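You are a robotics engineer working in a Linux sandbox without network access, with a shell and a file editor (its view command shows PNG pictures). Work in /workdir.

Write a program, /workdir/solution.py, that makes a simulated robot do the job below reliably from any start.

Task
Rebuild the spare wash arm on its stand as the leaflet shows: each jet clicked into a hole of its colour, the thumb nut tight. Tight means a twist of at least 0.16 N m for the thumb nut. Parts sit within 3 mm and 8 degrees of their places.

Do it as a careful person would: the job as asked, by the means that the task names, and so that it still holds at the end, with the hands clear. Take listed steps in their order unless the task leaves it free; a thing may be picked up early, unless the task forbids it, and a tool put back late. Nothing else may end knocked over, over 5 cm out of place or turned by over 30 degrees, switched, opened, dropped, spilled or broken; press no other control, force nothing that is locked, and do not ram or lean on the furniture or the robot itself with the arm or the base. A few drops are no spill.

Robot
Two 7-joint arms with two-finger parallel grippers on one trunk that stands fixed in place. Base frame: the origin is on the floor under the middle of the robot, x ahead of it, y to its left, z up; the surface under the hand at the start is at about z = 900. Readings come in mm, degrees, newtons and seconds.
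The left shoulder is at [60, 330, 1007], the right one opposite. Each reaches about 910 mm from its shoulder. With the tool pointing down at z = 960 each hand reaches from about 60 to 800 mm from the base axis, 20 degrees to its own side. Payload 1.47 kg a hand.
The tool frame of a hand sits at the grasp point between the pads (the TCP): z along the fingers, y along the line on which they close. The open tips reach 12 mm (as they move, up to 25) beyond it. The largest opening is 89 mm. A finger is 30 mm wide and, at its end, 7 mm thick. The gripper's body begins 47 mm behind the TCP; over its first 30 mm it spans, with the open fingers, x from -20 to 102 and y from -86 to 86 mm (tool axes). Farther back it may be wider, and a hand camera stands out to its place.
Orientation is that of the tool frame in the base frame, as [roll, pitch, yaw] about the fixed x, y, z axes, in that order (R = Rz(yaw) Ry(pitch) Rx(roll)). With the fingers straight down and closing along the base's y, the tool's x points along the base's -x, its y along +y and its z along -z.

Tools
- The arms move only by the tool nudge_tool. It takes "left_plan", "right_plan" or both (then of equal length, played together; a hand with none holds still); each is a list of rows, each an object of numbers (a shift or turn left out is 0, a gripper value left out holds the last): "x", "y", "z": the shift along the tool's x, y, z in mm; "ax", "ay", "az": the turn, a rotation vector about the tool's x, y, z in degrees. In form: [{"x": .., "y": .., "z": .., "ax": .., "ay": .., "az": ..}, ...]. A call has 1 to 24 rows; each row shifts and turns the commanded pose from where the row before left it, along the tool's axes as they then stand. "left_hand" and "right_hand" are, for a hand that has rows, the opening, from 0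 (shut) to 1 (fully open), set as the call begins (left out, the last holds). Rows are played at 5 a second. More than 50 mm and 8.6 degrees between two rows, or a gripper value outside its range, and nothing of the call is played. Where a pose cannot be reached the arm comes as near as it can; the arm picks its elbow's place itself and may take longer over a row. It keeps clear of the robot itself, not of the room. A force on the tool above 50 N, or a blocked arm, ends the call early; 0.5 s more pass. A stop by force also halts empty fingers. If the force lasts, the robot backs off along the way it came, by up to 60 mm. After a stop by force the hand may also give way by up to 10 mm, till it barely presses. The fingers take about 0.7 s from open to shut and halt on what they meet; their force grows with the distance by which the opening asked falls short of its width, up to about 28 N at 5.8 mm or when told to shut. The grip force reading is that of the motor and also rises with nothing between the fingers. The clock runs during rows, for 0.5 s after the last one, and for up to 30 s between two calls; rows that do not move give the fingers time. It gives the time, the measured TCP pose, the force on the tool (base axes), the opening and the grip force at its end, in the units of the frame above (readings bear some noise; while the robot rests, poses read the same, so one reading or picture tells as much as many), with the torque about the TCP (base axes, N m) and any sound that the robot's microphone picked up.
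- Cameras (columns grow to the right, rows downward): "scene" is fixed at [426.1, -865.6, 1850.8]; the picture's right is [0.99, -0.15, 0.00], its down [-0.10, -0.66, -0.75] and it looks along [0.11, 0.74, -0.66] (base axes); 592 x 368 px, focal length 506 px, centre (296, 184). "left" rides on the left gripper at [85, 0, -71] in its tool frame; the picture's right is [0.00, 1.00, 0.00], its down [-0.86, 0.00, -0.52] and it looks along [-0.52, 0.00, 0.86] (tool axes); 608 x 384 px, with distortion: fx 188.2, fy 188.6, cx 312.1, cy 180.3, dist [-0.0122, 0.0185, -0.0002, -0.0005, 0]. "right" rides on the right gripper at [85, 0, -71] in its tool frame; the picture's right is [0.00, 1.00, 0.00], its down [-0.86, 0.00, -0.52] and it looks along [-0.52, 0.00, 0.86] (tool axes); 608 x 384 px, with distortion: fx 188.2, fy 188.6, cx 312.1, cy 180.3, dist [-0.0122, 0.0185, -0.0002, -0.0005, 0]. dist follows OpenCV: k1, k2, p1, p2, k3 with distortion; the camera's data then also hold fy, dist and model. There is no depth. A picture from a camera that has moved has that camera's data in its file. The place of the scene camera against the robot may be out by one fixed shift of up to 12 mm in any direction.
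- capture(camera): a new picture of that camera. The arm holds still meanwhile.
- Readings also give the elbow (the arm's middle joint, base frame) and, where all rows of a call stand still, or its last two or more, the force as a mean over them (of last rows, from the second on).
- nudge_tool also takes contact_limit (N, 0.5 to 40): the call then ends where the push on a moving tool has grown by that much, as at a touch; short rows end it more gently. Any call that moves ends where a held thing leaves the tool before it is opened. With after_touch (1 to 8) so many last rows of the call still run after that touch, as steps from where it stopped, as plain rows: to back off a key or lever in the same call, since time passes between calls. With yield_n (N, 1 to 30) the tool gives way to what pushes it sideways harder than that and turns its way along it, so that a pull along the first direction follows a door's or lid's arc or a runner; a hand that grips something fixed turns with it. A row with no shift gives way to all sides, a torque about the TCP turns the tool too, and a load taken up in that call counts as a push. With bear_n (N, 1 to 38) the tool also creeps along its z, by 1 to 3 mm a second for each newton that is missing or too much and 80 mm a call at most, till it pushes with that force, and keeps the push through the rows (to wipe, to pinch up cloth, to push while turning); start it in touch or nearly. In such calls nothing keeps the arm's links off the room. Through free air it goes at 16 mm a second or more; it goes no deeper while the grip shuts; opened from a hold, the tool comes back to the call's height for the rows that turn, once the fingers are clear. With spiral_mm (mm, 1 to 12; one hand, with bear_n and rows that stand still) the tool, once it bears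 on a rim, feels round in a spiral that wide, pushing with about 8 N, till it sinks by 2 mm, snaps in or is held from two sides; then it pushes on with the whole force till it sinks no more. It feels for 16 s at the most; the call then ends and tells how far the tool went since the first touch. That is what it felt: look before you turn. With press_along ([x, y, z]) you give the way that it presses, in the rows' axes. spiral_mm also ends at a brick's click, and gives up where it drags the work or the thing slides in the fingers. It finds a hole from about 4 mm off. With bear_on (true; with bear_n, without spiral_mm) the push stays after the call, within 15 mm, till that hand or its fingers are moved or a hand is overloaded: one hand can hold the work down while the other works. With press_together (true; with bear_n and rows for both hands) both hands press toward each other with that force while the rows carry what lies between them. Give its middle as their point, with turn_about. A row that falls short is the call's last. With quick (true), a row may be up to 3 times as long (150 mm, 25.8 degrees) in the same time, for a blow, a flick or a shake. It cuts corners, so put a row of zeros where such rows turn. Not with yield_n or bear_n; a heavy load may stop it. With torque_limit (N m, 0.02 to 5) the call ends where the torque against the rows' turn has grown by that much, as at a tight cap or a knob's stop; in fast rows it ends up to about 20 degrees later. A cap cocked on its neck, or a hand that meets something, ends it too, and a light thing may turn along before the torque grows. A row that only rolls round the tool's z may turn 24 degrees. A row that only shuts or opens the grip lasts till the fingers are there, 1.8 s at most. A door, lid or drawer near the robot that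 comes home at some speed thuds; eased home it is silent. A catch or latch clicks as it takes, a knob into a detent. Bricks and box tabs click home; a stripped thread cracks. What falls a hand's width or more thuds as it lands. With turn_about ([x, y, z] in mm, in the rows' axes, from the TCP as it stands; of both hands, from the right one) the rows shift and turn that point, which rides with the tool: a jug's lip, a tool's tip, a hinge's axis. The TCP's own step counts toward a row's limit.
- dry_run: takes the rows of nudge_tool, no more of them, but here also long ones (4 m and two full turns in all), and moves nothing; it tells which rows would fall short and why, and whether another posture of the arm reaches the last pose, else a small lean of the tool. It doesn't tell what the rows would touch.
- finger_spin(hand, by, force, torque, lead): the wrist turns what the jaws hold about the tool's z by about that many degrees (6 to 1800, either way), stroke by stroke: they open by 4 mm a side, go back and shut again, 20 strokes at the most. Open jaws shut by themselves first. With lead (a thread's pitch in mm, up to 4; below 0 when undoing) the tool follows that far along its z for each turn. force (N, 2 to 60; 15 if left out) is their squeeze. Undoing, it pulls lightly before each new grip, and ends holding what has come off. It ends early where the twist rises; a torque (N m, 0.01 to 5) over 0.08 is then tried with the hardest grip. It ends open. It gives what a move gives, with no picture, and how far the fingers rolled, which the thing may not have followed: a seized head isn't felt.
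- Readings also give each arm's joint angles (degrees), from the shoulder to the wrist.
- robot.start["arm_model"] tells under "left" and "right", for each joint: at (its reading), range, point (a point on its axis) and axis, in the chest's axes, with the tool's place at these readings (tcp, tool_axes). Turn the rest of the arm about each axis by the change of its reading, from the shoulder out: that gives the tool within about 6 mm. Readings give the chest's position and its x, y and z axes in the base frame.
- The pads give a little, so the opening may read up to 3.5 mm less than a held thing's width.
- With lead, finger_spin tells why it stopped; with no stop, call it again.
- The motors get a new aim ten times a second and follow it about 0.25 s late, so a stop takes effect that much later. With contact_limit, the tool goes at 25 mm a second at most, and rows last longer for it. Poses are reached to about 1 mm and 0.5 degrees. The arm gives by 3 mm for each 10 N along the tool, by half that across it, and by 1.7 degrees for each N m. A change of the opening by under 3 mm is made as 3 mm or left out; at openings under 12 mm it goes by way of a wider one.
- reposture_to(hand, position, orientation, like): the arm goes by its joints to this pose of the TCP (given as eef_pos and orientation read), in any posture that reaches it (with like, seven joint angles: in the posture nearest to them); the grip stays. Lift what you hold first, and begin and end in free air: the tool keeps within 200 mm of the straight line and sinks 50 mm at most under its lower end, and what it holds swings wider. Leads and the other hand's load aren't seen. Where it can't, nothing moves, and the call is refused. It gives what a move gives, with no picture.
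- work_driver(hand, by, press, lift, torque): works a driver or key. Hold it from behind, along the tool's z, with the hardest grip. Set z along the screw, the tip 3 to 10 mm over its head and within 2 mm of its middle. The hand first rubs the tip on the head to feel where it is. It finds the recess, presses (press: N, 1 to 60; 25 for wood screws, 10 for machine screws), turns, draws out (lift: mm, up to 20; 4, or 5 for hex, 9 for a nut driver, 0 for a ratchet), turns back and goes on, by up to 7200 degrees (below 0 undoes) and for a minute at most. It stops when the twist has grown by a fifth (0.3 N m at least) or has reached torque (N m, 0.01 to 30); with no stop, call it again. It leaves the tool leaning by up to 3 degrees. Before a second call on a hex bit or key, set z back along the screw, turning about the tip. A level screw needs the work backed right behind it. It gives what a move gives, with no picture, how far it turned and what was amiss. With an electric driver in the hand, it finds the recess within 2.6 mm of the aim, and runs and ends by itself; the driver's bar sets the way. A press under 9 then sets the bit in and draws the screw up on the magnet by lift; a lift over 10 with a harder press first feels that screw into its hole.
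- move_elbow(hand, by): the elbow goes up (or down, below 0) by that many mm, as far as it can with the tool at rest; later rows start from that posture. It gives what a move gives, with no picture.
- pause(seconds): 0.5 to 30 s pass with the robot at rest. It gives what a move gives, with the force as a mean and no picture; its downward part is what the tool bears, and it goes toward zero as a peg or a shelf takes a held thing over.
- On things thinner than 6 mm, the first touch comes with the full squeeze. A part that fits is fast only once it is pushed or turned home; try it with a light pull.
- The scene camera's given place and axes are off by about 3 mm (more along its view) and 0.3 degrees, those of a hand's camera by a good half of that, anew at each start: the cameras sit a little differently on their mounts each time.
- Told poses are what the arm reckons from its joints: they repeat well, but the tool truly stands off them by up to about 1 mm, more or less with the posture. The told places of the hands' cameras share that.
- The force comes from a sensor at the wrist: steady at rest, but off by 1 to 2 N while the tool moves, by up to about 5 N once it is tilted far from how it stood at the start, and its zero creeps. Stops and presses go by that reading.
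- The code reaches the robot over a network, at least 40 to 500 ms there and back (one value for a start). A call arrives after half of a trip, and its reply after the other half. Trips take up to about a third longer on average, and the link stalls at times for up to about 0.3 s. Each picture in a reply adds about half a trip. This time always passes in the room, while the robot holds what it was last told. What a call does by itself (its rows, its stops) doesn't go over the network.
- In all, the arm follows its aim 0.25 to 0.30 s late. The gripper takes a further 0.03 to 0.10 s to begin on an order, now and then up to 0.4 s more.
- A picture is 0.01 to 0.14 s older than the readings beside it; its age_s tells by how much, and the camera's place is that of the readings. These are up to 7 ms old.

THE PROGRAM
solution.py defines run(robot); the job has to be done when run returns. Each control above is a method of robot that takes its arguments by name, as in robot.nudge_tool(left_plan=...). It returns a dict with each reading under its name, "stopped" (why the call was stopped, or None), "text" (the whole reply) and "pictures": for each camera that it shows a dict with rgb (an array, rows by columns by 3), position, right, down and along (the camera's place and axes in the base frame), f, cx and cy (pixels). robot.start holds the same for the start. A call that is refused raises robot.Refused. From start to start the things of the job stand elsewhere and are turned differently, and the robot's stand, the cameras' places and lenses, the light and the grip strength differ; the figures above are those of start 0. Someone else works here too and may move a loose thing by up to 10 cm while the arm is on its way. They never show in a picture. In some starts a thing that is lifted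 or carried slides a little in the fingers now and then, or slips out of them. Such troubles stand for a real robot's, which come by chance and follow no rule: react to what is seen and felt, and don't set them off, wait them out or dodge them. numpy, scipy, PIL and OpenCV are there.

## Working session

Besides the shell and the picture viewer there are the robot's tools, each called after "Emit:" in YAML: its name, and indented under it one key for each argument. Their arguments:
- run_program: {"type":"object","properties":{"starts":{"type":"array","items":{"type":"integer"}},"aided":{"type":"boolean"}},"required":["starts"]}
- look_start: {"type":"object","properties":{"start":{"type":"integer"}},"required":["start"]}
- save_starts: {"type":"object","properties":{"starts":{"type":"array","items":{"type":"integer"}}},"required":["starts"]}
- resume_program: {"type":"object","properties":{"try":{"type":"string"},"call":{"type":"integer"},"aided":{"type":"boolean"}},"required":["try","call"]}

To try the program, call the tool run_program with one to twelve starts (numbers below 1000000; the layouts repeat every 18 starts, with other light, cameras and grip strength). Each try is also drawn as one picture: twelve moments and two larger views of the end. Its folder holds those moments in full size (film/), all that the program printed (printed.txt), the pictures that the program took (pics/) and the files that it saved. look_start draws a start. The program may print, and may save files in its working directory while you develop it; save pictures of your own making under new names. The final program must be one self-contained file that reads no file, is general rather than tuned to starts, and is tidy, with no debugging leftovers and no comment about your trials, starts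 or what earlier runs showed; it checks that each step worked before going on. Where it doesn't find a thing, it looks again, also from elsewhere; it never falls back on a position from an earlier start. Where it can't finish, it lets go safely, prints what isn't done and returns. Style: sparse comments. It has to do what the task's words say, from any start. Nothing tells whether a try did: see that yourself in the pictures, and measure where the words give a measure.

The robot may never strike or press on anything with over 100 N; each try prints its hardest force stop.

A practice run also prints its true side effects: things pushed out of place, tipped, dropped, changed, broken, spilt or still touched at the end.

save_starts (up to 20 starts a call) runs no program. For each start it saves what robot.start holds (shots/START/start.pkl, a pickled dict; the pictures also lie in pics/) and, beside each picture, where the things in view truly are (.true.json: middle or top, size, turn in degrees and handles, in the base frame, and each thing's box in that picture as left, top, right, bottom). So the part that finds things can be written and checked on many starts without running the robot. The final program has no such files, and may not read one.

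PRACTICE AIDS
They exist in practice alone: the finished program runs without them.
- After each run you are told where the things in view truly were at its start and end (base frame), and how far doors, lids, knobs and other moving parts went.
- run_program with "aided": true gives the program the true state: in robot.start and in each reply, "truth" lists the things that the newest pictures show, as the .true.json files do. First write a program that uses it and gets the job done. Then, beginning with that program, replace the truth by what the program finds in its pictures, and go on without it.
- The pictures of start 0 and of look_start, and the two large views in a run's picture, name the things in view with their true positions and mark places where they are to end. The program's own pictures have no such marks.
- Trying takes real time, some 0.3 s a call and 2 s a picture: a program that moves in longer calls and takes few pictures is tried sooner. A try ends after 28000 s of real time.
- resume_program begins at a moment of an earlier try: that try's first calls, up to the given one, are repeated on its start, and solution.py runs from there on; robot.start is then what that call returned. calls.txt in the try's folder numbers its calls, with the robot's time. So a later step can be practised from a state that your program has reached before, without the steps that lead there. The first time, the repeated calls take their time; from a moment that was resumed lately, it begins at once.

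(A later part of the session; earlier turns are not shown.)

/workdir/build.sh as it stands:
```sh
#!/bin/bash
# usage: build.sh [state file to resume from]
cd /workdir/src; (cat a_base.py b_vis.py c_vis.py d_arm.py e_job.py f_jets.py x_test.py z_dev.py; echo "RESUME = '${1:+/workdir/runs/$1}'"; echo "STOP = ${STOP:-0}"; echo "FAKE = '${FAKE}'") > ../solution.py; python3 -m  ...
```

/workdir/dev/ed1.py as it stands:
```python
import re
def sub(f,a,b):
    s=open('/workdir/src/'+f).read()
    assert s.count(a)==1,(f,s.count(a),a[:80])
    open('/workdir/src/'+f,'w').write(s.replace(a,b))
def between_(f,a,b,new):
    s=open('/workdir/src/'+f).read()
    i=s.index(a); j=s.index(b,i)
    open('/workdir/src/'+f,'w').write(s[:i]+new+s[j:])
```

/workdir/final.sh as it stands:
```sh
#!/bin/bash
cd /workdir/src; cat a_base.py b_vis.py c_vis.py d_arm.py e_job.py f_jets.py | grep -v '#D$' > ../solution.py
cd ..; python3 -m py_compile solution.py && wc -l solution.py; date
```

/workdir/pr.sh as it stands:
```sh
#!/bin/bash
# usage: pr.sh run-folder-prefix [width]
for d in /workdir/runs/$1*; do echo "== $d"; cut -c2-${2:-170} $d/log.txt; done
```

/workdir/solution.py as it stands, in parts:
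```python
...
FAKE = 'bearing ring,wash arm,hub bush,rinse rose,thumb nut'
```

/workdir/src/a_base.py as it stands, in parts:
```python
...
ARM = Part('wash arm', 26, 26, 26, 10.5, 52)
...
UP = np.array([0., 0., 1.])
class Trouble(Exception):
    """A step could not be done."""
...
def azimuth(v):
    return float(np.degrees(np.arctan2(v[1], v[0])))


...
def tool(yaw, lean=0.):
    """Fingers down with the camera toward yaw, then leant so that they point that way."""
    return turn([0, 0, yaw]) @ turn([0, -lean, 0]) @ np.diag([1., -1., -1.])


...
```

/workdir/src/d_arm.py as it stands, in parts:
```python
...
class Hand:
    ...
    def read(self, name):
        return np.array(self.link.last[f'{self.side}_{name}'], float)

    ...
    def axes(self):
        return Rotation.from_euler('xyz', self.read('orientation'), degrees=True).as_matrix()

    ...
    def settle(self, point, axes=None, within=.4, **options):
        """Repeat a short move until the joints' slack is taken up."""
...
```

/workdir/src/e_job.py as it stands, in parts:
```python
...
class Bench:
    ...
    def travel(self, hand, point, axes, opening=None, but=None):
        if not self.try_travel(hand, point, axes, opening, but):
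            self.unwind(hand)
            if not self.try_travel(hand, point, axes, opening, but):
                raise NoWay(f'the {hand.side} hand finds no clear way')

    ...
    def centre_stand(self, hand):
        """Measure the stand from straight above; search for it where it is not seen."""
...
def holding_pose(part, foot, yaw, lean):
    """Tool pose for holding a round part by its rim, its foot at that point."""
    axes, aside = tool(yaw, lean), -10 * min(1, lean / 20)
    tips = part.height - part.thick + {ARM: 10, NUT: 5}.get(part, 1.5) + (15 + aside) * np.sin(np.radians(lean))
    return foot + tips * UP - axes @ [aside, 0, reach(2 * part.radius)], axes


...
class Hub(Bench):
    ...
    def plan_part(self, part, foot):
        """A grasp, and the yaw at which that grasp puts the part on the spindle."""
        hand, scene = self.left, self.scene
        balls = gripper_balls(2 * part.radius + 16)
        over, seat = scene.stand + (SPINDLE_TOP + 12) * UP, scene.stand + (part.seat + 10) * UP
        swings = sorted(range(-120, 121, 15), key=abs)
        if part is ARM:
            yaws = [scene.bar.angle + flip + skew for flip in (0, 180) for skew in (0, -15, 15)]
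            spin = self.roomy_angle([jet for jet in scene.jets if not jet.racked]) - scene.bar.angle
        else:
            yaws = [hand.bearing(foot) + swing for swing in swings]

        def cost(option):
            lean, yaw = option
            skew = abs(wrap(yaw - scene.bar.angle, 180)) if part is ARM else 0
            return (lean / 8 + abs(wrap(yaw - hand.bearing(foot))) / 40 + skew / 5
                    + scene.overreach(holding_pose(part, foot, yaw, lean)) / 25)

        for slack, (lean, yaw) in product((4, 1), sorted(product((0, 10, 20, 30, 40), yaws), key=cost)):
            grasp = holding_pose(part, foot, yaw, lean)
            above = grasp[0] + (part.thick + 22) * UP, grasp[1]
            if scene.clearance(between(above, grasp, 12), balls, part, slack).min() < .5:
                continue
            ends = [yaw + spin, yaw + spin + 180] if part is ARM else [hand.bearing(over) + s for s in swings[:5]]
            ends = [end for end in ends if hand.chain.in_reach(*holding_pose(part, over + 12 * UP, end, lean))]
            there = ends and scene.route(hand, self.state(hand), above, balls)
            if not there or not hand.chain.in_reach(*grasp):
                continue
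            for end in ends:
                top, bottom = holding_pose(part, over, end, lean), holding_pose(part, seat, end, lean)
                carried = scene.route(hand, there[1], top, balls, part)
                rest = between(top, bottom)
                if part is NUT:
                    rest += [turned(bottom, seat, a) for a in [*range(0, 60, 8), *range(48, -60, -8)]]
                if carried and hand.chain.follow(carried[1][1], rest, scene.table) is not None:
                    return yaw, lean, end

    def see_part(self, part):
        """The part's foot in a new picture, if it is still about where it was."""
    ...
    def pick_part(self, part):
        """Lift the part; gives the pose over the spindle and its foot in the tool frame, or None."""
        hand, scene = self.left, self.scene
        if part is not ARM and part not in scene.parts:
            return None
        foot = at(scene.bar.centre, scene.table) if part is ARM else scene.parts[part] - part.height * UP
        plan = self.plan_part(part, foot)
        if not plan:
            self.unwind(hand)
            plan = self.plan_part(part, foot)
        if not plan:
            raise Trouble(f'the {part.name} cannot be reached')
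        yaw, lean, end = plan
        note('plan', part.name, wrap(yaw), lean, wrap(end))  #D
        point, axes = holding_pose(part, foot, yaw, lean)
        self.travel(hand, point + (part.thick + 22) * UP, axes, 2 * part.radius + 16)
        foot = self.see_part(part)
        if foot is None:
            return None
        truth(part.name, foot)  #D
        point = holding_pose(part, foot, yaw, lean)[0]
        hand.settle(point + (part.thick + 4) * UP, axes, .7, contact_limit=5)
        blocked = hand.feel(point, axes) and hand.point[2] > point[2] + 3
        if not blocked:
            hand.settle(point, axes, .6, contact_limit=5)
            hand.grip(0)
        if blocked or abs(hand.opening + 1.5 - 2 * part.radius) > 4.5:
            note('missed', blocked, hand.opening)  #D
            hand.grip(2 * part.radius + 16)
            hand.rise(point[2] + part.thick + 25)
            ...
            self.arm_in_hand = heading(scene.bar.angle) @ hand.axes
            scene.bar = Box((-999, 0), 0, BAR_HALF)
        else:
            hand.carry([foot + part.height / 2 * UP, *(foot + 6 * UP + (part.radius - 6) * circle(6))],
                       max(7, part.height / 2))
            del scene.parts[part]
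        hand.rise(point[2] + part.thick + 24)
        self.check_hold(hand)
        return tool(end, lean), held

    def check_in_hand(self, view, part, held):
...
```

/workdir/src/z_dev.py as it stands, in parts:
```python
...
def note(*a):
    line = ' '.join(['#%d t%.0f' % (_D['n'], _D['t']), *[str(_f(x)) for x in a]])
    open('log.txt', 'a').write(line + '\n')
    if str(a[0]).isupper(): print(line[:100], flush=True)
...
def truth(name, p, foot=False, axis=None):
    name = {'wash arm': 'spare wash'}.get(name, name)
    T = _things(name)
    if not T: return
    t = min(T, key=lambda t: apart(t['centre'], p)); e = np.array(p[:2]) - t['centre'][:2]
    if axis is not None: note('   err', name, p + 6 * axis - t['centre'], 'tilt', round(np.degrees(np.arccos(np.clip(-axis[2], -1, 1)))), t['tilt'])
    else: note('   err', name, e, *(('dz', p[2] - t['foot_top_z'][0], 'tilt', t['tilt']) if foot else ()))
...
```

Emit:
run_program:
  starts: [200,108,218,214]
  aided: true

```text
start 200: the program ran to its end; ended at 624 s after 400 calls; force stops 0; side effects: none; picture: runs/033_start200/film.png
truly, at the start (base frame, mm): spindle stand middle [605.0, -41.0, 959.0], turned -97.0 degrees; bearing ring middle [582.0, 91.0, 906.0], turned 179.0 degrees; spare wash arm middle [482.0, 36.0, 913.0], turned -89.0 degrees; hub bush middle [675.0, 200.0, 920.0], turned -90.0 degrees; rinse rose middle [675.0, 278.0, 911.0], turned -90.0 degrees; thumb nut middle [585.0, 280.0, 913.0], turned -90.0 degrees; spray jet middle [608.0, -398.0, 920.0], turned -90.0 degrees; spray jet middle [510.0, -325.0, 909.0], turned 55.0 degrees; spray jet middle [567.0, -253.0, 909.0], turned 73.0 degrees; spray jet middle [653.0, -398.0, 920.0], turned -90.0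 degrees; spray jet middle [698.0, -342.0, 920.0], turned -90.0 degrees; spray jet middle [563.0, -398.0, 920.0], turned -90.0 degrees; spray jet middle [698.0, -398.0, 920.0], turned -90.0 degrees; spray jet middle [655.0, -227.0, 909.0], turned 166.0 degrees; hub parts tray middle [630.0, 240.0, 911.0], turned -90.0 degrees; label drawer middle [351.0, -150.0, 771.0], slid to 0.0 (shut 0.0, open 240.0)
truly, at the end (base frame, mm): spindle stand middle [605.0, -42.0, 959.0], turned -97.0 degrees; spare wash arm middle [606.0, -41.0, 965.0], turned -110.0 degrees; rinse rose middle [605.0, -41.0, 997.0], turned -73.0 degrees; thumb nut middle [605.0, -41.0, 1014.0], turned -107.0 degrees; spray jet middle [608.0, -398.0, 920.0], turned -90.0 degrees; spray jet middle [510.0, -325.0, 909.0], turned 55.0 degrees; spray jet middle [567.0, -253.0, 909.0], turned 73.0 degrees; spray jet middle [653.0, -398.0, 920.0], turned -90.0 degrees; spray jet middle [698.0, -342.0, 920.0], turned -90.0 degrees; spray jet middle [563.0, -398.0, 920.0], turned -90.0 degrees; spray jet middle [698.0, -398.0, 920.0], turned -90.0 degrees; spray jet middle [655.0, -227.0, 909.0], turned 166.0 degrees; jet tray middle [630.0, -370.0, 910.0], turned -90.0 degrees; sixth-size steel pan middle [570.0, 760.0, 920.0], turned 90.0 degrees; hub parts tray middle [630.0, 240.0, 911.0], turned -90.0 degrees
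truly, parts that move: label drawer slides from 0 (shut) to 240 (open) mm: 0 at the start, 0 to 0 on the way, 0 at the end
#45 t92 FAKE bearing ring [602.8 -4.4 900. ]
#96 t152 FAKE wash arm [610.4 -77.6 900. ]
#128 t192 AGAIN wash arm
#172 t251 FAKE hub bush [611.5 -10.3 900. ]
#230 t320 FAKE rinse rose [624.6 -24.2 900. ]
#279 t378 FAKE thumb nut [626.4 17.2 900. ]
#400 t624 END

start 108: the program ran to its end; ended at 171 s after 108 calls; force stops 0; side effects: none; picture: runs/033_start108/film.png
truly, at the start (base frame, mm): spindle stand middle [640.0, 106.0, 959.0], turned -87.0 degrees; bearing ring middle [589.0, 250.0, 906.0], turned 27.0 degrees; spare wash arm middle [495.0, 82.0, 913.0], turned -87.0 degrees; hub bush middle [675.0, 350.0, 920.0], turned -90.0 degrees; rinse rose middle [675.0, 428.0, 911.0], turned -90.0 degrees; thumb nut middle [585.0, 430.0, 913.0], turned -90.0 degrees; spray jet middle [607.0, -246.0, 920.0], turned -91.0 degrees; spray jet middle [585.0, -89.0, 909.0], turned -143.0 degrees; spray jet middle [593.0, -124.0, 909.0], turned 97.0 degrees; spray jet middle [652.0, -247.0, 920.0], turned -91.0 degrees; spray jet middle [699.0, -192.0, 920.0], turned -91.0 degrees; spray jet middle [562.0, -245.0, 920.0], turned -91.0 degrees; spray jet middle [697.0, -248.0, 920.0], turned -91.0 degrees; spray jet middle [642.0, -136.0, 909.0], turned -28.0 degrees; label drawer middle [351.0, 0.0, 771.0], slid to 0.0 (shut 0.0, open 240.0); jet tray middle [631.0, -218.0, 910.0], turned -91.0 degrees
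truly, at the end (base frame, mm): spindle stand middle [640.0, 106.0, 959.0], turned -87.0 degrees; bearing ring middle [640.0, 107.0, 946.0], turned 24.0 degrees; spare wash arm middle [495.0, 82.0, 913.0], turned -87.0 degrees; hub bush middle [675.0, 350.0, 920.0], turned -90.0 degrees; rinse rose middle [675.0, 428.0, 911.0], turned -90.0 degrees; thumb nut middle [585.0, 430.0, 913.0], turned -90.0 degrees; spray jet middle [607.0, -246.0, 920.0], turned -91.0 degrees; spray jet middle [585.0, -89.0, 909.0], turned -143.0 degrees; spray jet middle [593.0, -124.0, 909.0], turned 97.0 degrees; spray jet middle [652.0, -247.0, 920.0], turned -91.0 degrees; spray jet middle [699.0, -192.0, 920.0], turned -91.0 degrees; spray jet middle [562.0, -245.0, 920.0], turned -91.0 degrees; spray jet middle [697.0, -248.0, 920.0], turned -91.0 degrees; spray jet middle [642.0, -136.0, 909.0], turned -28.0 degrees; hub parts tray middle [630.0, 390.0, 911.0], turned -90.0 degrees
truly, parts that move: label drawer slides from 0 (shut) to 240 (open) mm: 0 at the start, 0 to 0 on the way, 0 at the end
#45 t92 FAKE bearing ring [643.4 140.6 900.1]
#104 t163 FAKE wash arm [583.9 91.9 900.1]
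#107 t169 TROUBLE the wash arm cannot be reached
#108 t171 END

start 218: the program ran to its end; ended at 631 s after 373 calls; force stops 0; side effects: none; picture: runs/033_start218/film.png
truly, at the start (base frame, mm): spindle stand middle [605.0, -42.0, 959.0], turned -97.0 degrees; bearing ring middle [582.0, 91.0, 906.0], turned 179.0 degrees; spare wash arm middle [482.0, 35.0, 913.0], turned -89.0 degrees; hub bush middle [675.0, 200.0, 920.0], turned -90.0 degrees; rinse rose middle [675.0, 278.0, 911.0], turned -90.0 degrees; thumb nut middle [585.0, 280.0, 913.0], turned -90.0 degrees; spray jet middle [608.0, -398.0, 920.0], turned -90.0 degrees; spray jet middle [510.0, -326.0, 909.0], turned 55.0 degrees; spray jet middle [567.0, -253.0, 909.0], turned 73.0 degrees; spray jet middle [653.0, -398.0, 920.0], turned -90.0 degrees; spray jet middle [698.0, -342.0, 920.0], turned -90.0 degrees; spray jet middle [563.0, -398.0, 920.0], turned -90.0 degrees; spray jet middle [698.0, -398.0, 920.0], turned -90.0 degrees; spray jet middle [655.0, -227.0, 909.0], turned 166.0 degrees; sixth-size steel pan middle [570.0, 760.0, 920.0], turned 90.0 degrees; hub parts tray middle [630.0, 240.0, 911.0], turned -90.0 degrees
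truly, at the end (base frame, mm): spindle stand middle [605.0, -42.0, 959.0], turned -97.0 degrees; spare wash arm middle [605.0, -41.0, 965.0], turned -110.0 degrees; rinse rose middle [605.0, -41.0, 997.0], turned -81.0 degrees; thumb nut middle [605.0, -41.0, 1014.0], turned -107.0 degrees; spray jet middle [608.0, -398.0, 920.0], turned -90.0 degrees; spray jet middle [510.0, -326.0, 909.0], turned 55.0 degrees; spray jet middle [567.0, -253.0, 909.0], turned 73.0 degrees; spray jet middle [653.0, -398.0, 920.0], turned -90.0 degrees; spray jet middle [698.0, -342.0, 920.0], turned -90.0 degrees; spray jet middle [563.0, -398.0, 920.0], turned -90.0 degrees; spray jet middle [698.0, -398.0, 920.0], turned -90.0 degrees; spray jet middle [655.0, -227.0, 909.0], turned 166.0 degrees; jet tray middle [630.0, -370.0, 910.0], turned -90.0 degrees; sixth-size steel pan middle [570.0, 760.0, 920.0], turned 90.0 degrees; hub parts tray middle [630.0, 240.0, 911.0], turned -90.0 degrees
truly, parts that move: label drawer slides from 0 (shut) to 240 (open) mm: 0 at the start, 0 to 0 on the way, 0 at the end
#44 t94 FAKE bearing ring [573.5 -92.7 899.6]
#89 t152 FAKE wash arm [592.9 -90.4 899.6]
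#122 t195 AGAIN wash arm
#161 t254 FAKE hub bush [564.1 -70.2 899.6]
#219 t330 FAKE rinse rose [552.6 -82.4 899.6]
#253 t372 FAKE thumb nut [628.6 -0.7 899.6]
#373 t631 END

start 214: the program ran to its end; ended at 561 s after 351 calls; force stops 0; side effects: none; picture: runs/033_start214/film.png
truly, at the start (base frame, mm): spindle stand middle [594.0, 50.0, 959.0], turned -35.0 degrees; bearing ring middle [531.0, 337.0, 910.0], turned 154.0 degrees; spare wash arm middle [517.0, 224.0, 913.0], turned -10.0 degrees; hub bush middle [617.0, 362.0, 920.0], turned -86.0 degrees; rinse rose middle [611.0, 440.0, 911.0], turned -86.0 degrees; thumb nut middle [521.0, 436.0, 913.0], turned -86.0 degrees; spray jet middle [608.0, -248.0, 920.0], turned -90.0 degrees; spray jet middle [521.0, -135.0, 909.0], turned -59.0 degrees; spray jet middle [640.0, -80.0, 909.0], turned -33.0 degrees; spray jet middle [653.0, -248.0, 920.0], turned -90.0 degrees; spray jet middle [698.0, -192.0, 920.0], turned -90.0 degrees; spray jet middle [563.0, -248.0, 920.0], turned -90.0 degrees; spray jet middle [698.0, -248.0, 920.0], turned -90.0 degrees; spray jet middle [598.0, -123.0, 909.0], turned 71.0 degrees; hub parts tray middle [569.0, 399.0, 911.0], turned -86.0 degrees; label drawer middle [351.0, 0.0, 771.0], slid to 0.0 (shut 0.0, open 240.0)
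truly, at the end (base frame, mm): spindle stand middle [594.0, 49.0, 959.0], turned -35.0 degrees; spare wash arm middle [594.0, 50.0, 965.0], turned -60.0 degrees; rinse rose middle [593.0, 50.0, 997.0], turned -154.0 degrees; thumb nut middle [594.0, 50.0, 1014.0], turned -125.0 degrees; spray jet middle [608.0, -248.0, 920.0], turned -90.0 degrees; spray jet middle [521.0, -135.0, 909.0], turned -59.0 degrees; spray jet middle [640.0, -80.0, 909.0], turned -33.0 degrees; spray jet middle [653.0, -248.0, 920.0], turned -90.0 degrees; spray jet middle [698.0, -192.0, 920.0], turned -90.0 degrees; spray jet middle [563.0, -248.0, 920.0], turned -90.0 degrees; spray jet middle [698.0, -248.0, 920.0], turned -90.0 degrees; spray jet middle [598.0, -123.0, 909.0], turned 71.0 degrees; hub parts tray middle [569.0, 399.0, 911.0], turned -86.0 degrees
truly, parts that move: label drawer slides from 0 (shut) to 240 (open) mm: 0 at the start, 0 to 0 on the way, 0 at the end; scoop drawer slides from 0 (shut) to 240 (open) mm: 0 at the start, 0 to 0 on the way, 0 at the end
#45 t99 FAKE bearing ring [595.6 22.6 899.9]
#103 t176 FAKE wash arm [580.6 84.2 899.9]
#138 t224 AGAIN wash arm
#176 t285 FAKE hub bush [613.  70.5 899.9]
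#230 t358 FAKE rinse rose [652.5 32. 899.9]
#264 t402 FAKE thumb nut [566.9 88.6 899.9]
#351 t561 END
```

```bash
cd /workdir && sed -n '/^def holding_pose/,/^def turned/p' src/e_job.py; grep -n "holding_pose" src/*.py | cut -c1-170; for s in 200 218 214; do echo "=== $s"; ./pr.sh 033_start$s 130 | grep -E 'FAKE|stays|AGAIN|lowered|spiral|err stand|unwind' ; done | head -120
```

```text
def holding_pose(part, foot, yaw, lean):
    """Tool pose for holding a round part by its rim, its foot at that point."""
    axes, aside = tool(yaw, lean), -10 * min(1, lean / 20)
    tips = part.height - part.thick + {ARM: 10, NUT: 5}.get(part, 1.5) + (15 + aside) * np.sin(np.radians(lean))
    return foot + tips * UP - axes @ [aside, 0, reach(2 * part.radius)], axes


def turned(pose, centre, angle, drop=0.):
src/e_job.py:320:def holding_pose(part, foot, yaw, lean):
src/e_job.py:363:                    + scene.overreach(holding_pose(part, foot, yaw, lean)) / 25)
src/e_job.py:366:            grasp = holding_pose(part, foot, yaw, lean)
src/e_job.py:371:            ends = [end for end in ends if hand.chain.in_reach(*holding_pose(part, over + 12 * UP, end, lean))]
src/e_job.py:376:                top, bottom = holding_pose(part, over, end, lean), holding_pose(part, seat, end, lean)
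src/e_job.py:422:        point, axes = holding_pose(part, foot, yaw, lean)
src/e_job.py:428:        point = holding_pose(part, foot, yaw, lean)[0]
src/e_job.py:622:            hand.settle(*holding_pose(NUT, foot, azimuth(hand.axes[:, 0]), round(lean / 10) * 10), .7)
=== 200
45 t92 stays 0.71
45 t92    err stand [-0.8 1.1]
45 t92 FAKE bearing ring [602.8 -4.4 900. ]
62 t112 stays 0.06
65 t116 stays 0.03
74 t126 stays 0.46
74 t126    err stand [-0.3 0.7]
77 t130 stays 0.43
84 t139 lowered bearing ring False 49.8 [-0.5 -0.7 -0.9]
96 t152 FAKE wash arm [610.4 -77.6 900. ]
110 t167 stays 0.03
119 t180 stays 0.05
128 t192 stays 0.75
128 t192    err stand [-0.7 0.8]
128 t192 AGAIN wash arm
149 t220 stays 0.34
157 t231 lowered wash arm True 52.4 [ 0.1 -1. -1.6]
172 t251 FAKE hub bush [611.5 -10.3 900. ]
192 t274 stays 0.05
195 t276 stays 0.14
201 t282 stays 0.56
201 t282    err stand [-0.5 0.9]
204 t285 stays 0.55
210 t293 lowered hub bush True 72.8 [ 1. -0.8 -0.6]
230 t320 FAKE rinse rose [624.6 -24.2 900. ]
242 t338 stays 0.08
246 t342 stays 0.13
252 t348 stays 0.69
252 t348    err stand [-1.8 2. ]
255 t351 stays 0.62
263 t360 lowered rinse rose True 104.2 [ 1.7 -1.2 0.2]
277 t376 lowered rinse rose True 90.3 [ 0.2 -0.1 0.4]
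279 t378 FAKE thumb nut [626.4 17.2 900. ]
294 t395 stays -0.01
297 t398 stays 0.03
303 t404 stays 0.55
303 t404    err stand [0.5 1.4]
306 t407 stays 0.58
309 t411 lowered thumb nut True 113.9 [ 0.1 -0.4 0.1]
=== 218
44 t94 stays 0.74
44 t94    err stand [-1.1 1. ]
44 t94 FAKE bearing ring [573.5 -92.7 899.6]
56 t109 stays 0.05
60 t114 stays 0.01
69 t125 stays 0.52
69 t125    err stand [-1.1 1.1]
72 t129 stays 0.51
77 t137 lowered bearing ring False 51.1 [0. 0.2 0. ]
89 t152 FAKE wash arm [592.9 -90.4 899.6]
100 t165 stays 0.05
113 t183 stays 0.06
122 t195 stays 0.78
122 t195    err stand [-1.  1.3]
122 t195 AGAIN wash arm
141 t224 stays 0.35
149 t235 lowered wash arm True 52.1 [ 0.2 0.8 -2.1]
161 t254 FAKE hub bush [564.1 -70.2 899.6]
178 t275 stays 0.02
181 t279 stays 0.07
187 t286 stays 0.56
187 t286    err stand [-1.3 1.2]
190 t289 stays 0.55
198 t299 lowered hub bush True 73.3 [ 0.1 0.6 -2.4]
219 t330 FAKE rinse rose [552.6 -82.4 899.6]
230 t345 stays 0.11
234 t350 stays 0.04
240 t356 stays 0.65
240 t356    err stand [-1.2 1.2]
243 t360 stays 0.56
251 t369 lowered rinse rose True 90.2 [0.3 0.8 0.9]
253 t372 FAKE thumb nut [628.6 -0.7 899.6]
265 t388 stays -0.02
268 t392 stays 0.06
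274 t398 stays 0.55
274 t398    err stand [-1.3 1. ]
277 t402 stays 0.56
280 t405 lowered thumb nut True 113.99 [0.9 0.5 0.6]
=== 214
45 t99 stays 0.82
45 t99    err stand [-1.2 0.4]
45 t99 FAKE bearing ring [595.6 22.6 899.9]
57 t116 stays 0.15
61 t121 stays 0.04
70 t134 stays 0.57
70 t134    err stand [-0.3 0.3]
73 t138 stays 0.64
76 t143 lowered bearing ring True 98.7 [ 0.1 0.1 -0.3]
89 t159 lowered bearing ring False 48.71 [-0.5 0.5 -0.1]
103 t176 FAKE wash arm [580.6 84.2 899.9]
115 t193 stays 0.21
129 t212 stays 0.07
138 t224 stays 0.84
138 t224    err stand [-1.5 0.4]
138 t224 AGAIN wash arm
155 t253 stays 0.54
163 t266 lowered wash arm True 49.8 [-0.2 0.5 -2.5]
176 t285 FAKE hub bush [613.  70.5 899.9]
191 t305 stays 0.08
194 t308 stays 0.19
200 t315 stays 0.63
200 t315    err stand [-0.7 0. ]
203 t319 stays 0.63
211 t329 lowered hub bush True 73.1 [ 0.2 0. -4.2]
230 t358 FAKE rinse rose [652.5 32. 899.9]
241 t374 stays 0.1
245 t379 stays 0.07
251 t386 stays 0.67
251 t386    err stand [-0.6 1.2]
254 t389 stays 0.59
262 t399 lowered rinse rose True 89.8 [-0.3 0.4 0.6]
264 t402 FAKE thumb nut [566.9 88.6 899.9]
276 t418 stays 0.17
279 t421 stays 0.03
285 t429 stays 0.57
285 t429    err stand [-1.  0.5]
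288 t432 stays 0.52
296 t440 lowered thumb nut True 118.49 [ 0.6 0.1 -0.2]
297 t446 spiral 113.8 [ 2.2 -0.3 113.8]
```

```bash
cd /workdir && cat > /tmp/e.py <<'E'
exec(open('/workdir/dev/ed1.py').read())
sub('e_job.py', '''        for slack, (lean, yaw) in product((4, 1), sorted(product((0, 10, 20, 30, 40), yaws), key=cost)):
            grasp = holding_pose(part, foot, yaw, lean)
''', '''        options = sorted(product((0, 10, 20, 30, 40), yaws), key=cost)
        for (slack, higher), (lean, yaw) in product(((4, 0), (1, 0), (1, 6)), options):
            if 'lift' in FAKE and part is ARM and not higher: continue  #D
            grasp = holding_pose(part, foot + higher * UP, yaw, lean)
''')
sub('e_job.py', "                    return yaw, lean, end\n", "                    return grasp, tool(end, lean)\n")
sub('e_job.py', '''"""A grasp, and the yaw at which that grasp puts the part on the spindle."""''', '''"""A grasp, and the tool's axes with which that grasp puts the part on the spindle."""''')
between_('e_job.py', "        if not plan:\n            raise Trouble(f'the {part.name} cannot be reached')", "        hand.settle(point + (part.thick + 4) * UP", '''        if not plan:
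            self.centre_stand(hand)
            return None
        (point, axes), end = plan
        note('plan', part.name, azimuth(axes[:, 0]), np.degrees(np.arcsin(axes[2, 0])), azimuth(end[:, 0]))  #D
        self.travel(hand, point + (part.thick + 22) * UP, axes, 2 * part.radius + 16)
        planned, foot = foot, self.see_part(part)
        if foot is None:
            return None
        truth(part.name, foot)  #D
        point = point + foot - planned
''')
sub('e_job.py', "        return tool(end, lean), held\n", "        return end, held\n")
sub('e_job.py', '''"""Lift the part; gives the pose over the spindle and its foot in the tool frame, or None."""''', '''"""Lift the part; gives the tool's axes for the spindle and its foot in the tool frame, or None."""''')
E
python3 /tmp/e.py; sed -n '/    def pick_part/,/def check_in_hand/p' src/e_job.py; STOP=3 FAKE='lift' ./build.sh
```

```text
    def pick_part(self, part):
        """Lift the part; gives the tool's axes for the spindle and its foot in the tool frame, or None."""
        hand, scene = self.left, self.scene
        if part is not ARM and part not in scene.parts:
            return None
        foot = at(scene.bar.centre, scene.table) if part is ARM else scene.parts[part] - part.height * UP
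        plan = self.plan_part(part, foot)
        if not plan:
            self.unwind(hand)
            plan = self.plan_part(part, foot)
        if not plan:
            self.centre_stand(hand)
            return None
        (point, axes), end = plan
        note('plan', part.name, azimuth(axes[:, 0]), np.degrees(np.arcsin(axes[2, 0])), azimuth(end[:, 0]))  #D
        self.travel(hand, point + (part.thick + 22) * UP, axes, 2 * part.radius + 16)
        planned, foot = foot, self.see_part(part)
        if foot is None:
            return None
        truth(part.name, foot)  #D
        point = point + foot - planned
        hand.settle(point + (part.thick + 4) * UP, axes, .7, contact_limit=5)
        blocked = hand.feel(point, axes) and hand.point[2] > point[2] + 3
        if not blocked:
            hand.settle(point, axes, .6, contact_limit=5)
            hand.grip(0)
        if blocked or abs(hand.opening + 1.5 - 2 * part.radius) > 4.5:
            note('missed', blocked, hand.opening)  #D
            hand.grip(2 * part.radius + 16)
            hand.rise(point[2] + part.thick + 25)
            return None
        held = (foot - hand.point) @ hand.axes * [1, 0, 1]
        if part is ARM:
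            hand.carry([scene.bar.point((s, 0), scene.table + 16) for s in range(-180, 181, 15)], 18)
            self.arm_in_hand = heading(scene.bar.angle) @ hand.axes
            scene.bar = Box((-999, 0), 0, BAR_HALF)
        else:
            hand.carry([foot + part.height / 2 * UP, *(foot + 6 * UP + (part.radius - 6) * circle(6))],
                       max(7, part.height / 2))
            del scene.parts[part]
        hand.rise(point[2] + part.thick + 24)
        self.check_hold(hand)
        return end, held

    def check_in_hand(self, view, part, held):
2223 ../solution.py
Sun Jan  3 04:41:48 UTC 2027
```

Emit:
run_program:
  starts: [200,108,213]
  aided: true

```text
start 200: the program ran to its end; ended at 282 s after 195 calls; force stops 0; side effects: none; picture: runs/034_start200/film.png
truly, at the start (base frame, mm): spindle stand middle [605.0, -41.0, 959.0], turned -97.0 degrees; bearing ring middle [582.0, 91.0, 906.0], turned 179.0 degrees; spare wash arm middle [482.0, 36.0, 913.0], turned -89.0 degrees; hub bush middle [675.0, 200.0, 920.0], turned -90.0 degrees; rinse rose middle [675.0, 278.0, 911.0], turned -90.0 degrees; thumb nut middle [585.0, 280.0, 913.0], turned -90.0 degrees; spray jet middle [608.0, -398.0, 920.0], turned -90.0 degrees; spray jet middle [510.0, -325.0, 909.0], turned 55.0 degrees; spray jet middle [567.0, -253.0, 909.0], turned 73.0 degrees; spray jet middle [653.0, -398.0, 920.0], turned -90.0 degrees; spray jet middle [698.0, -342.0, 920.0], turned -90.0 degrees; spray jet middle [563.0, -398.0, 920.0], turned -90.0 degrees; spray jet middle [698.0, -398.0, 920.0], turned -90.0 degrees; spray jet middle [655.0, -227.0, 909.0], turned 166.0 degrees; hub parts tray middle [630.0, 240.0, 911.0], turned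 -90.0 degrees; label drawer middle [351.0, -150.0, 771.0], slid to 0.0 (shut 0.0, open 240.0)
truly, at the end (base frame, mm): spindle stand middle [605.0, -42.0, 959.0], turned -97.0 degrees; bearing ring middle [605.0, -41.0, 946.0], turned 169.0 degrees; spare wash arm middle [606.0, -40.0, 965.0], turned -110.0 degrees; hub bush middle [606.0, -41.0, 974.0], turned -112.0 degrees; rinse rose middle [675.0, 278.0, 911.0], turned -90.0 degrees; thumb nut middle [585.0, 280.0, 913.0], turned -90.0 degrees; spray jet middle [608.0, -398.0, 920.0], turned -90.0 degrees; spray jet middle [510.0, -325.0, 909.0], turned 55.0 degrees; spray jet middle [567.0, -253.0, 909.0], turned 73.0 degrees; spray jet middle [653.0, -398.0, 920.0], turned -90.0 degrees; spray jet middle [698.0, -342.0, 920.0], turned -90.0 degrees; spray jet middle [563.0, -398.0, 920.0], turned -90.0 degrees; spray jet middle [698.0, -398.0, 920.0], turned -90.0 degrees; spray jet middle [655.0, -227.0, 909.0], turned 166.0 degrees; jet tray middle [630.0, -370.0, 910.0], turned -90.0 degrees; sixth-size steel pan middle [570.0, 760.0, 920.0], turned 90.0 degrees
truly, parts that move: label drawer slides from 0 (shut) to 240 (open) mm: 0 at the start, 0 to 0 on the way, 0 at the end
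#114 t168 AGAIN wash arm
#195 t282 END

start 108: the program ran to its end; ended at 268 s after 178 calls; force stops 0; side effects: none; picture: runs/034_start108/film.png
truly, at the start (base frame, mm): spindle stand middle [640.0, 106.0, 959.0], turned -87.0 degrees; bearing ring middle [589.0, 250.0, 906.0], turned 27.0 degrees; spare wash arm middle [495.0, 82.0, 913.0], turned -87.0 degrees; hub bush middle [675.0, 350.0, 920.0], turned -90.0 degrees; rinse rose middle [675.0, 428.0, 911.0], turned -90.0 degrees; thumb nut middle [585.0, 430.0, 913.0], turned -90.0 degrees; spray jet middle [607.0, -246.0, 920.0], turned -91.0 degrees; spray jet middle [585.0, -89.0, 909.0], turned -143.0 degrees; spray jet middle [593.0, -124.0, 909.0], turned 97.0 degrees; spray jet middle [652.0, -247.0, 920.0], turned -91.0 degrees; spray jet middle [699.0, -192.0, 920.0], turned -91.0 degrees; spray jet middle [562.0, -245.0, 920.0], turned -91.0 degrees; spray jet middle [697.0, -248.0, 920.0], turned -91.0 degrees; spray jet middle [642.0, -136.0, 909.0], turned -28.0 degrees; label drawer middle [351.0, 0.0, 771.0], slid to 0.0 (shut 0.0, open 240.0); jet tray middle [631.0, -218.0, 910.0], turned -91.0 degrees
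truly, at the end (base frame, mm): spindle stand middle [641.0, 106.0, 959.0], turned -87.0 degrees; bearing ring middle [641.0, 107.0, 946.0], turned 16.0 degrees; spare wash arm middle [641.0, 106.0, 965.0], turned -68.0 degrees; hub bush middle [641.0, 106.0, 974.0], turned -113.0 degrees; rinse rose middle [675.0, 428.0, 911.0], turned -90.0 degrees; thumb nut middle [585.0, 430.0, 913.0], turned -90.0 degrees; spray jet middle [607.0, -246.0, 920.0], turned -91.0 degrees; spray jet middle [585.0, -89.0, 909.0], turned -143.0 degrees; spray jet middle [593.0, -124.0, 909.0], turned 97.0 degrees; spray jet middle [652.0, -247.0, 920.0], turned -91.0 degrees; spray jet middle [699.0, -192.0, 920.0], turned -91.0 degrees; spray jet middle [562.0, -245.0, 920.0], turned -91.0 degrees; spray jet middle [697.0, -248.0, 920.0], turned -91.0 degrees; spray jet middle [642.0, -136.0, 909.0], turned -28.0 degrees; hub parts tray middle [630.0, 390.0, 911.0], turned -90.0 degrees
truly, parts that move: label drawer slides from 0 (shut) to 240 (open) mm: 0 at the start, 0 to 0 on the way, 0 at the end
#178 t268 END

start 213: the program ran to its end; ended at 301 s after 177 calls; force stops 0; side effects: none; picture: runs/034_start213/film.png
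truly, at the start (base frame, mm): spindle stand middle [640.0, 119.0, 959.0], turned -3.0 degrees; bearing ring middle [605.0, 353.0, 910.0], turned -94.0 degrees; spare wash arm middle [474.0, 135.0, 913.0], turned -90.0 degrees; hub bush middle [695.0, 347.0, 920.0], turned -94.0 degrees; rinse rose middle [700.0, 425.0, 911.0], turned -94.0 degrees; thumb nut middle [610.0, 433.0, 913.0], turned -94.0 degrees; spray jet middle [608.0, -248.0, 920.0], turned -90.0 degrees; spray jet middle [616.0, -124.0, 909.0], turned -4.0 degrees; spray jet middle [572.0, -91.0, 909.0], turned 77.0 degrees; spray jet middle [653.0, -248.0, 920.0], turned -90.0 degrees; spray jet middle [698.0, -192.0, 920.0], turned -90.0 degrees; spray jet middle [563.0, -248.0, 920.0], turned -90.0 degrees; spray jet middle [698.0, -248.0, 920.0], turned -90.0 degrees; spray jet middle [523.0, -187.0, 909.0], turned -89.0 degrees; jet tray middle [630.0, -220.0, 910.0], turned -90.0 degrees
truly, at the end (base frame, mm): spindle stand middle [640.0, 119.0, 959.0], turned -3.0 degrees; spare wash arm middle [640.0, 118.0, 965.0], turned -74.0 degrees; hub bush middle [640.0, 118.0, 974.0], turned -115.0 degrees; rinse rose middle [700.0, 425.0, 911.0], turned -94.0 degrees; thumb nut middle [610.0, 433.0, 913.0], turned -94.0 degrees; spray jet middle [608.0, -248.0, 920.0], turned -90.0 degrees; spray jet middle [616.0, -124.0, 909.0], turned -4.0 degrees; spray jet middle [572.0, -91.0, 909.0], turned 77.0 degrees; spray jet middle [653.0, -248.0, 920.0], turned -90.0 degrees; spray jet middle [698.0, -192.0, 920.0], turned -90.0 degrees; spray jet middle [563.0, -248.0, 920.0], turned -90.0 degrees; spray jet middle [698.0, -248.0, 920.0], turned -90.0 degrees; spray jet middle [523.0,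 -187.0, 909.0], turned -89.0 degrees; hub parts tray middle [652.0, 390.0, 911.0], turned -94.0 degrees
#49 t107 AGAIN bearing ring
#177 t300 END
```

```bash
cd /workdir && for s in 200 108 213; do echo "=== $s"; ./pr.sh 034_start$s 150 | sed -n '/plan bearing/,$p' | grep -v 'err \(hub\|thumb\|rinse\)'; done
```

```text
=== 200
45 t89 plan bearing ring -24.53 10.0 -34.25
49 t93    err bearing ring [0.1 0. ]
59 t104 stays 0.48
59 t104 in hand bearing ring [-0.1 -0.  0. ]
59 t104    err bearing ring [ 0.1 -0.4] dz -0.21 tilt 0
62 t108 lowered bearing ring True 103.59 [-0.6 -0.4 -0.6]
67 t113 spindle [ 2.8 -1.7 0.5] [-0.5 0.3 -0.1]
72 t119 spindle [-0.8 -1.4 0. ] [1.3 1.8 0.2]
75 t124 lowered bearing ring False 50.09 [-0.4 -0.7 -0.2]
80 t128 spindle [ 0.4 -0.3 -0.2] [-0.4 0.2 -0.3]
84 t133 spindle [-0.1 -0.6 0.3] [ 0.1 0.6 -0.4]
90 t140 plan wash arm -89.4 40.0 -110.0
93 t143    err spare wash [0.3 0.2]
102 t153 stays 0.18
114 t168 stays 0.74
114 t168    err stand [-0.3 0.8]
114 t168 AGAIN wash arm
120 t176 plan wash arm -89.46 30.0 -110.0
123 t184    err spare wash [0.2 0.5]
130 t193 stays 0.23
130 t193 in hand wash arm [-0.1 0.5 0. ]
130 t193    err spare wash [-0.1 0.6] dz 0.82 tilt 0
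137 t204 lowered wash arm True 51.89 [-0.1 -1. -1.4]
142 t211 spindle [-0.7 -4.8 -0.3] [ 1.1 4.3 -0.1]
146 t218 spindle [-3.3 2. -1. ] [ 5.3 -1.4 0.6]
153 t225 plan hub bush -11.9 10.0 -34.09
165 t241 stays 0.57
165 t241 in hand hub bush [-0. -0. 0.]
173 t250 lowered hub bush True 75.2 [ 0.8 -1.7 -1.2]
191 t274 bear [31.1] [45.2] [17.1] [[-6.2 3.5]]
192 t277 bush top 0.12
195 t282 END
=== 108
45 t93 plan bearing ring -8.64 0.0 -21.07
49 t98    err bearing ring [ 0.1 -0.4]
61 t112 stays 0.57
61 t112 in hand bearing ring [ 0.6 -0.  0. ]
61 t112    err bearing ring [ 0.9 -0.6] dz -0.0 tilt 0
69 t120 lowered bearing ring True 117.4 [0.7 0.1 0. ]
70 t128    > nudge_tool stopped in row 3 (left hand): it sank and bears again, or is held from two sides; the commanded pose is now the measured []
70 t128 spiral 46.41 [ 2.4 -0.2 46.4]
72 t130 lowered bearing ring False 50.2 [ 0.  0. -0.3]
77 t135 spindle [ 0.2 0.1 -0.3] [-0.7 0. -0.7]
81 t140 spindle [-0.5 -1. -0.2] [ 0.  0.1 -0.4]
85 t144 plan wash arm -87.37 0.0 -68.0
89 t149    err spare wash [ 0. -0.]
97 t159 stays 0.66
97 t159 in hand wash arm [ 0. -0.3 0. ]
97 t159    err spare wash [-0.2 -0.5] dz 1.4 tilt 0
105 t170 lowered wash arm True 51.9 [ 0.2 -0.1 -2.5]
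110 t178 spindle [ 1.2 -4.5 0.1] [-1.5 3.8 0. ]
115 t186 spindle [-5.2 -1.5 -0.1] [3.9 1.4 0. ]
119 t190 plan hub bush 2.05 10.0 -21.07
135 t209 stays 0.61
135 t209 in hand hub bush [-0.1 0.2 0. ]
143 t217 lowered hub bush True 102.1 [-0.1 0.2 -0.6]
148 t223 spindle [ 1.3 -0.7 0.2] [-1.9 0.8 -0.7]
152 t229 spindle [-1. -1.5 0. ] [ 0.7 1.9 -0.5]
155 t233 lowered hub bush True 75.9 [0. 0. 0.]
174 t259 bear [30.2] [44.4] [18.3] [[-8.9 3.8]]
175 t262 bush top 0.34
178 t268 END
=== 213
45 t100 plan bearing ring 38.49 0.0 -20.08
49 t107 AGAIN bearing ring
55 t115    err bearing ring [1.3 0.3]
55 t115 plan bearing ring 2.45 0.0 -20.08
58 t123    err bearing ring [ 0.3 -0. ]
69 t139 stays 0.63
69 t139 in hand bearing ring [ 0.6 -0.4 0. ]
69 t139    err bearing ring [ 0.7 -0.7] dz 0.6 tilt 1
72 t144 lowered bearing ring True 102.29 [ 3.3 -0.7 -0.9]
77 t151 spindle [ 2.9 -1.4 0.1] [-0.3 -0.1 0. ]
82 t158 spindle [-0.6 -1.6 -0.1] [0.6 2.1 0.1]
85 t163 lowered bearing ring False 50.29 [0.6 0.2 0.3]
90 t169 spindle [ 0.9 -0.1 0. ] [-0.2 0.2 -0.4]
94 t175 spindle [ 0.2 -0.6 0.6] [ 0.3 0.4 -0.2]
99 t181 plan wash arm -90.48 0.0 -74.0
103 t186    err spare wash [ 0.8 -0.4]
111 t198 stays 0.7
111 t198 in hand wash arm [ 0.3 -0.5 0. ]
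111 t198    err spare wash [ 0.4 -0.1] dz 1.0 tilt 0
119 t210 lowered wash arm True 51.8 [ 0.5 -0.3 -2.2]
124 t219 spindle [ 1.7 -4.6 0.6] [-0.6 4.1 -0.6]
130 t228 spindle [-3.6 -1.5 -0.2] [5.4 1.2 0.2]
135 t235 plan hub bush 1.55 0.0 -20.11
148 t254 stays 0.73
148 t254 in hand hub bush [-0.3 -0.1 0. ]
156 t265 lowered hub bush True 73.5 [ 0.6 -0.1 -1.2]
173 t292 bear [31.1] [41.3] [15.8] [[-8.3 2.9]]
174 t295 bush top -0.01
177 t300 END
```

```bash
cd /workdir && ./final.sh; python3 dev/lint.py; awk 'length>120' solution.py; cp solution.py final_v3.py; grep -n "note(\|truth(\|dump(\|open(\|FAKE" solution.py | head
```

```text
2072 solution.py
attrs never read set()
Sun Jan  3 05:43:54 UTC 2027
```

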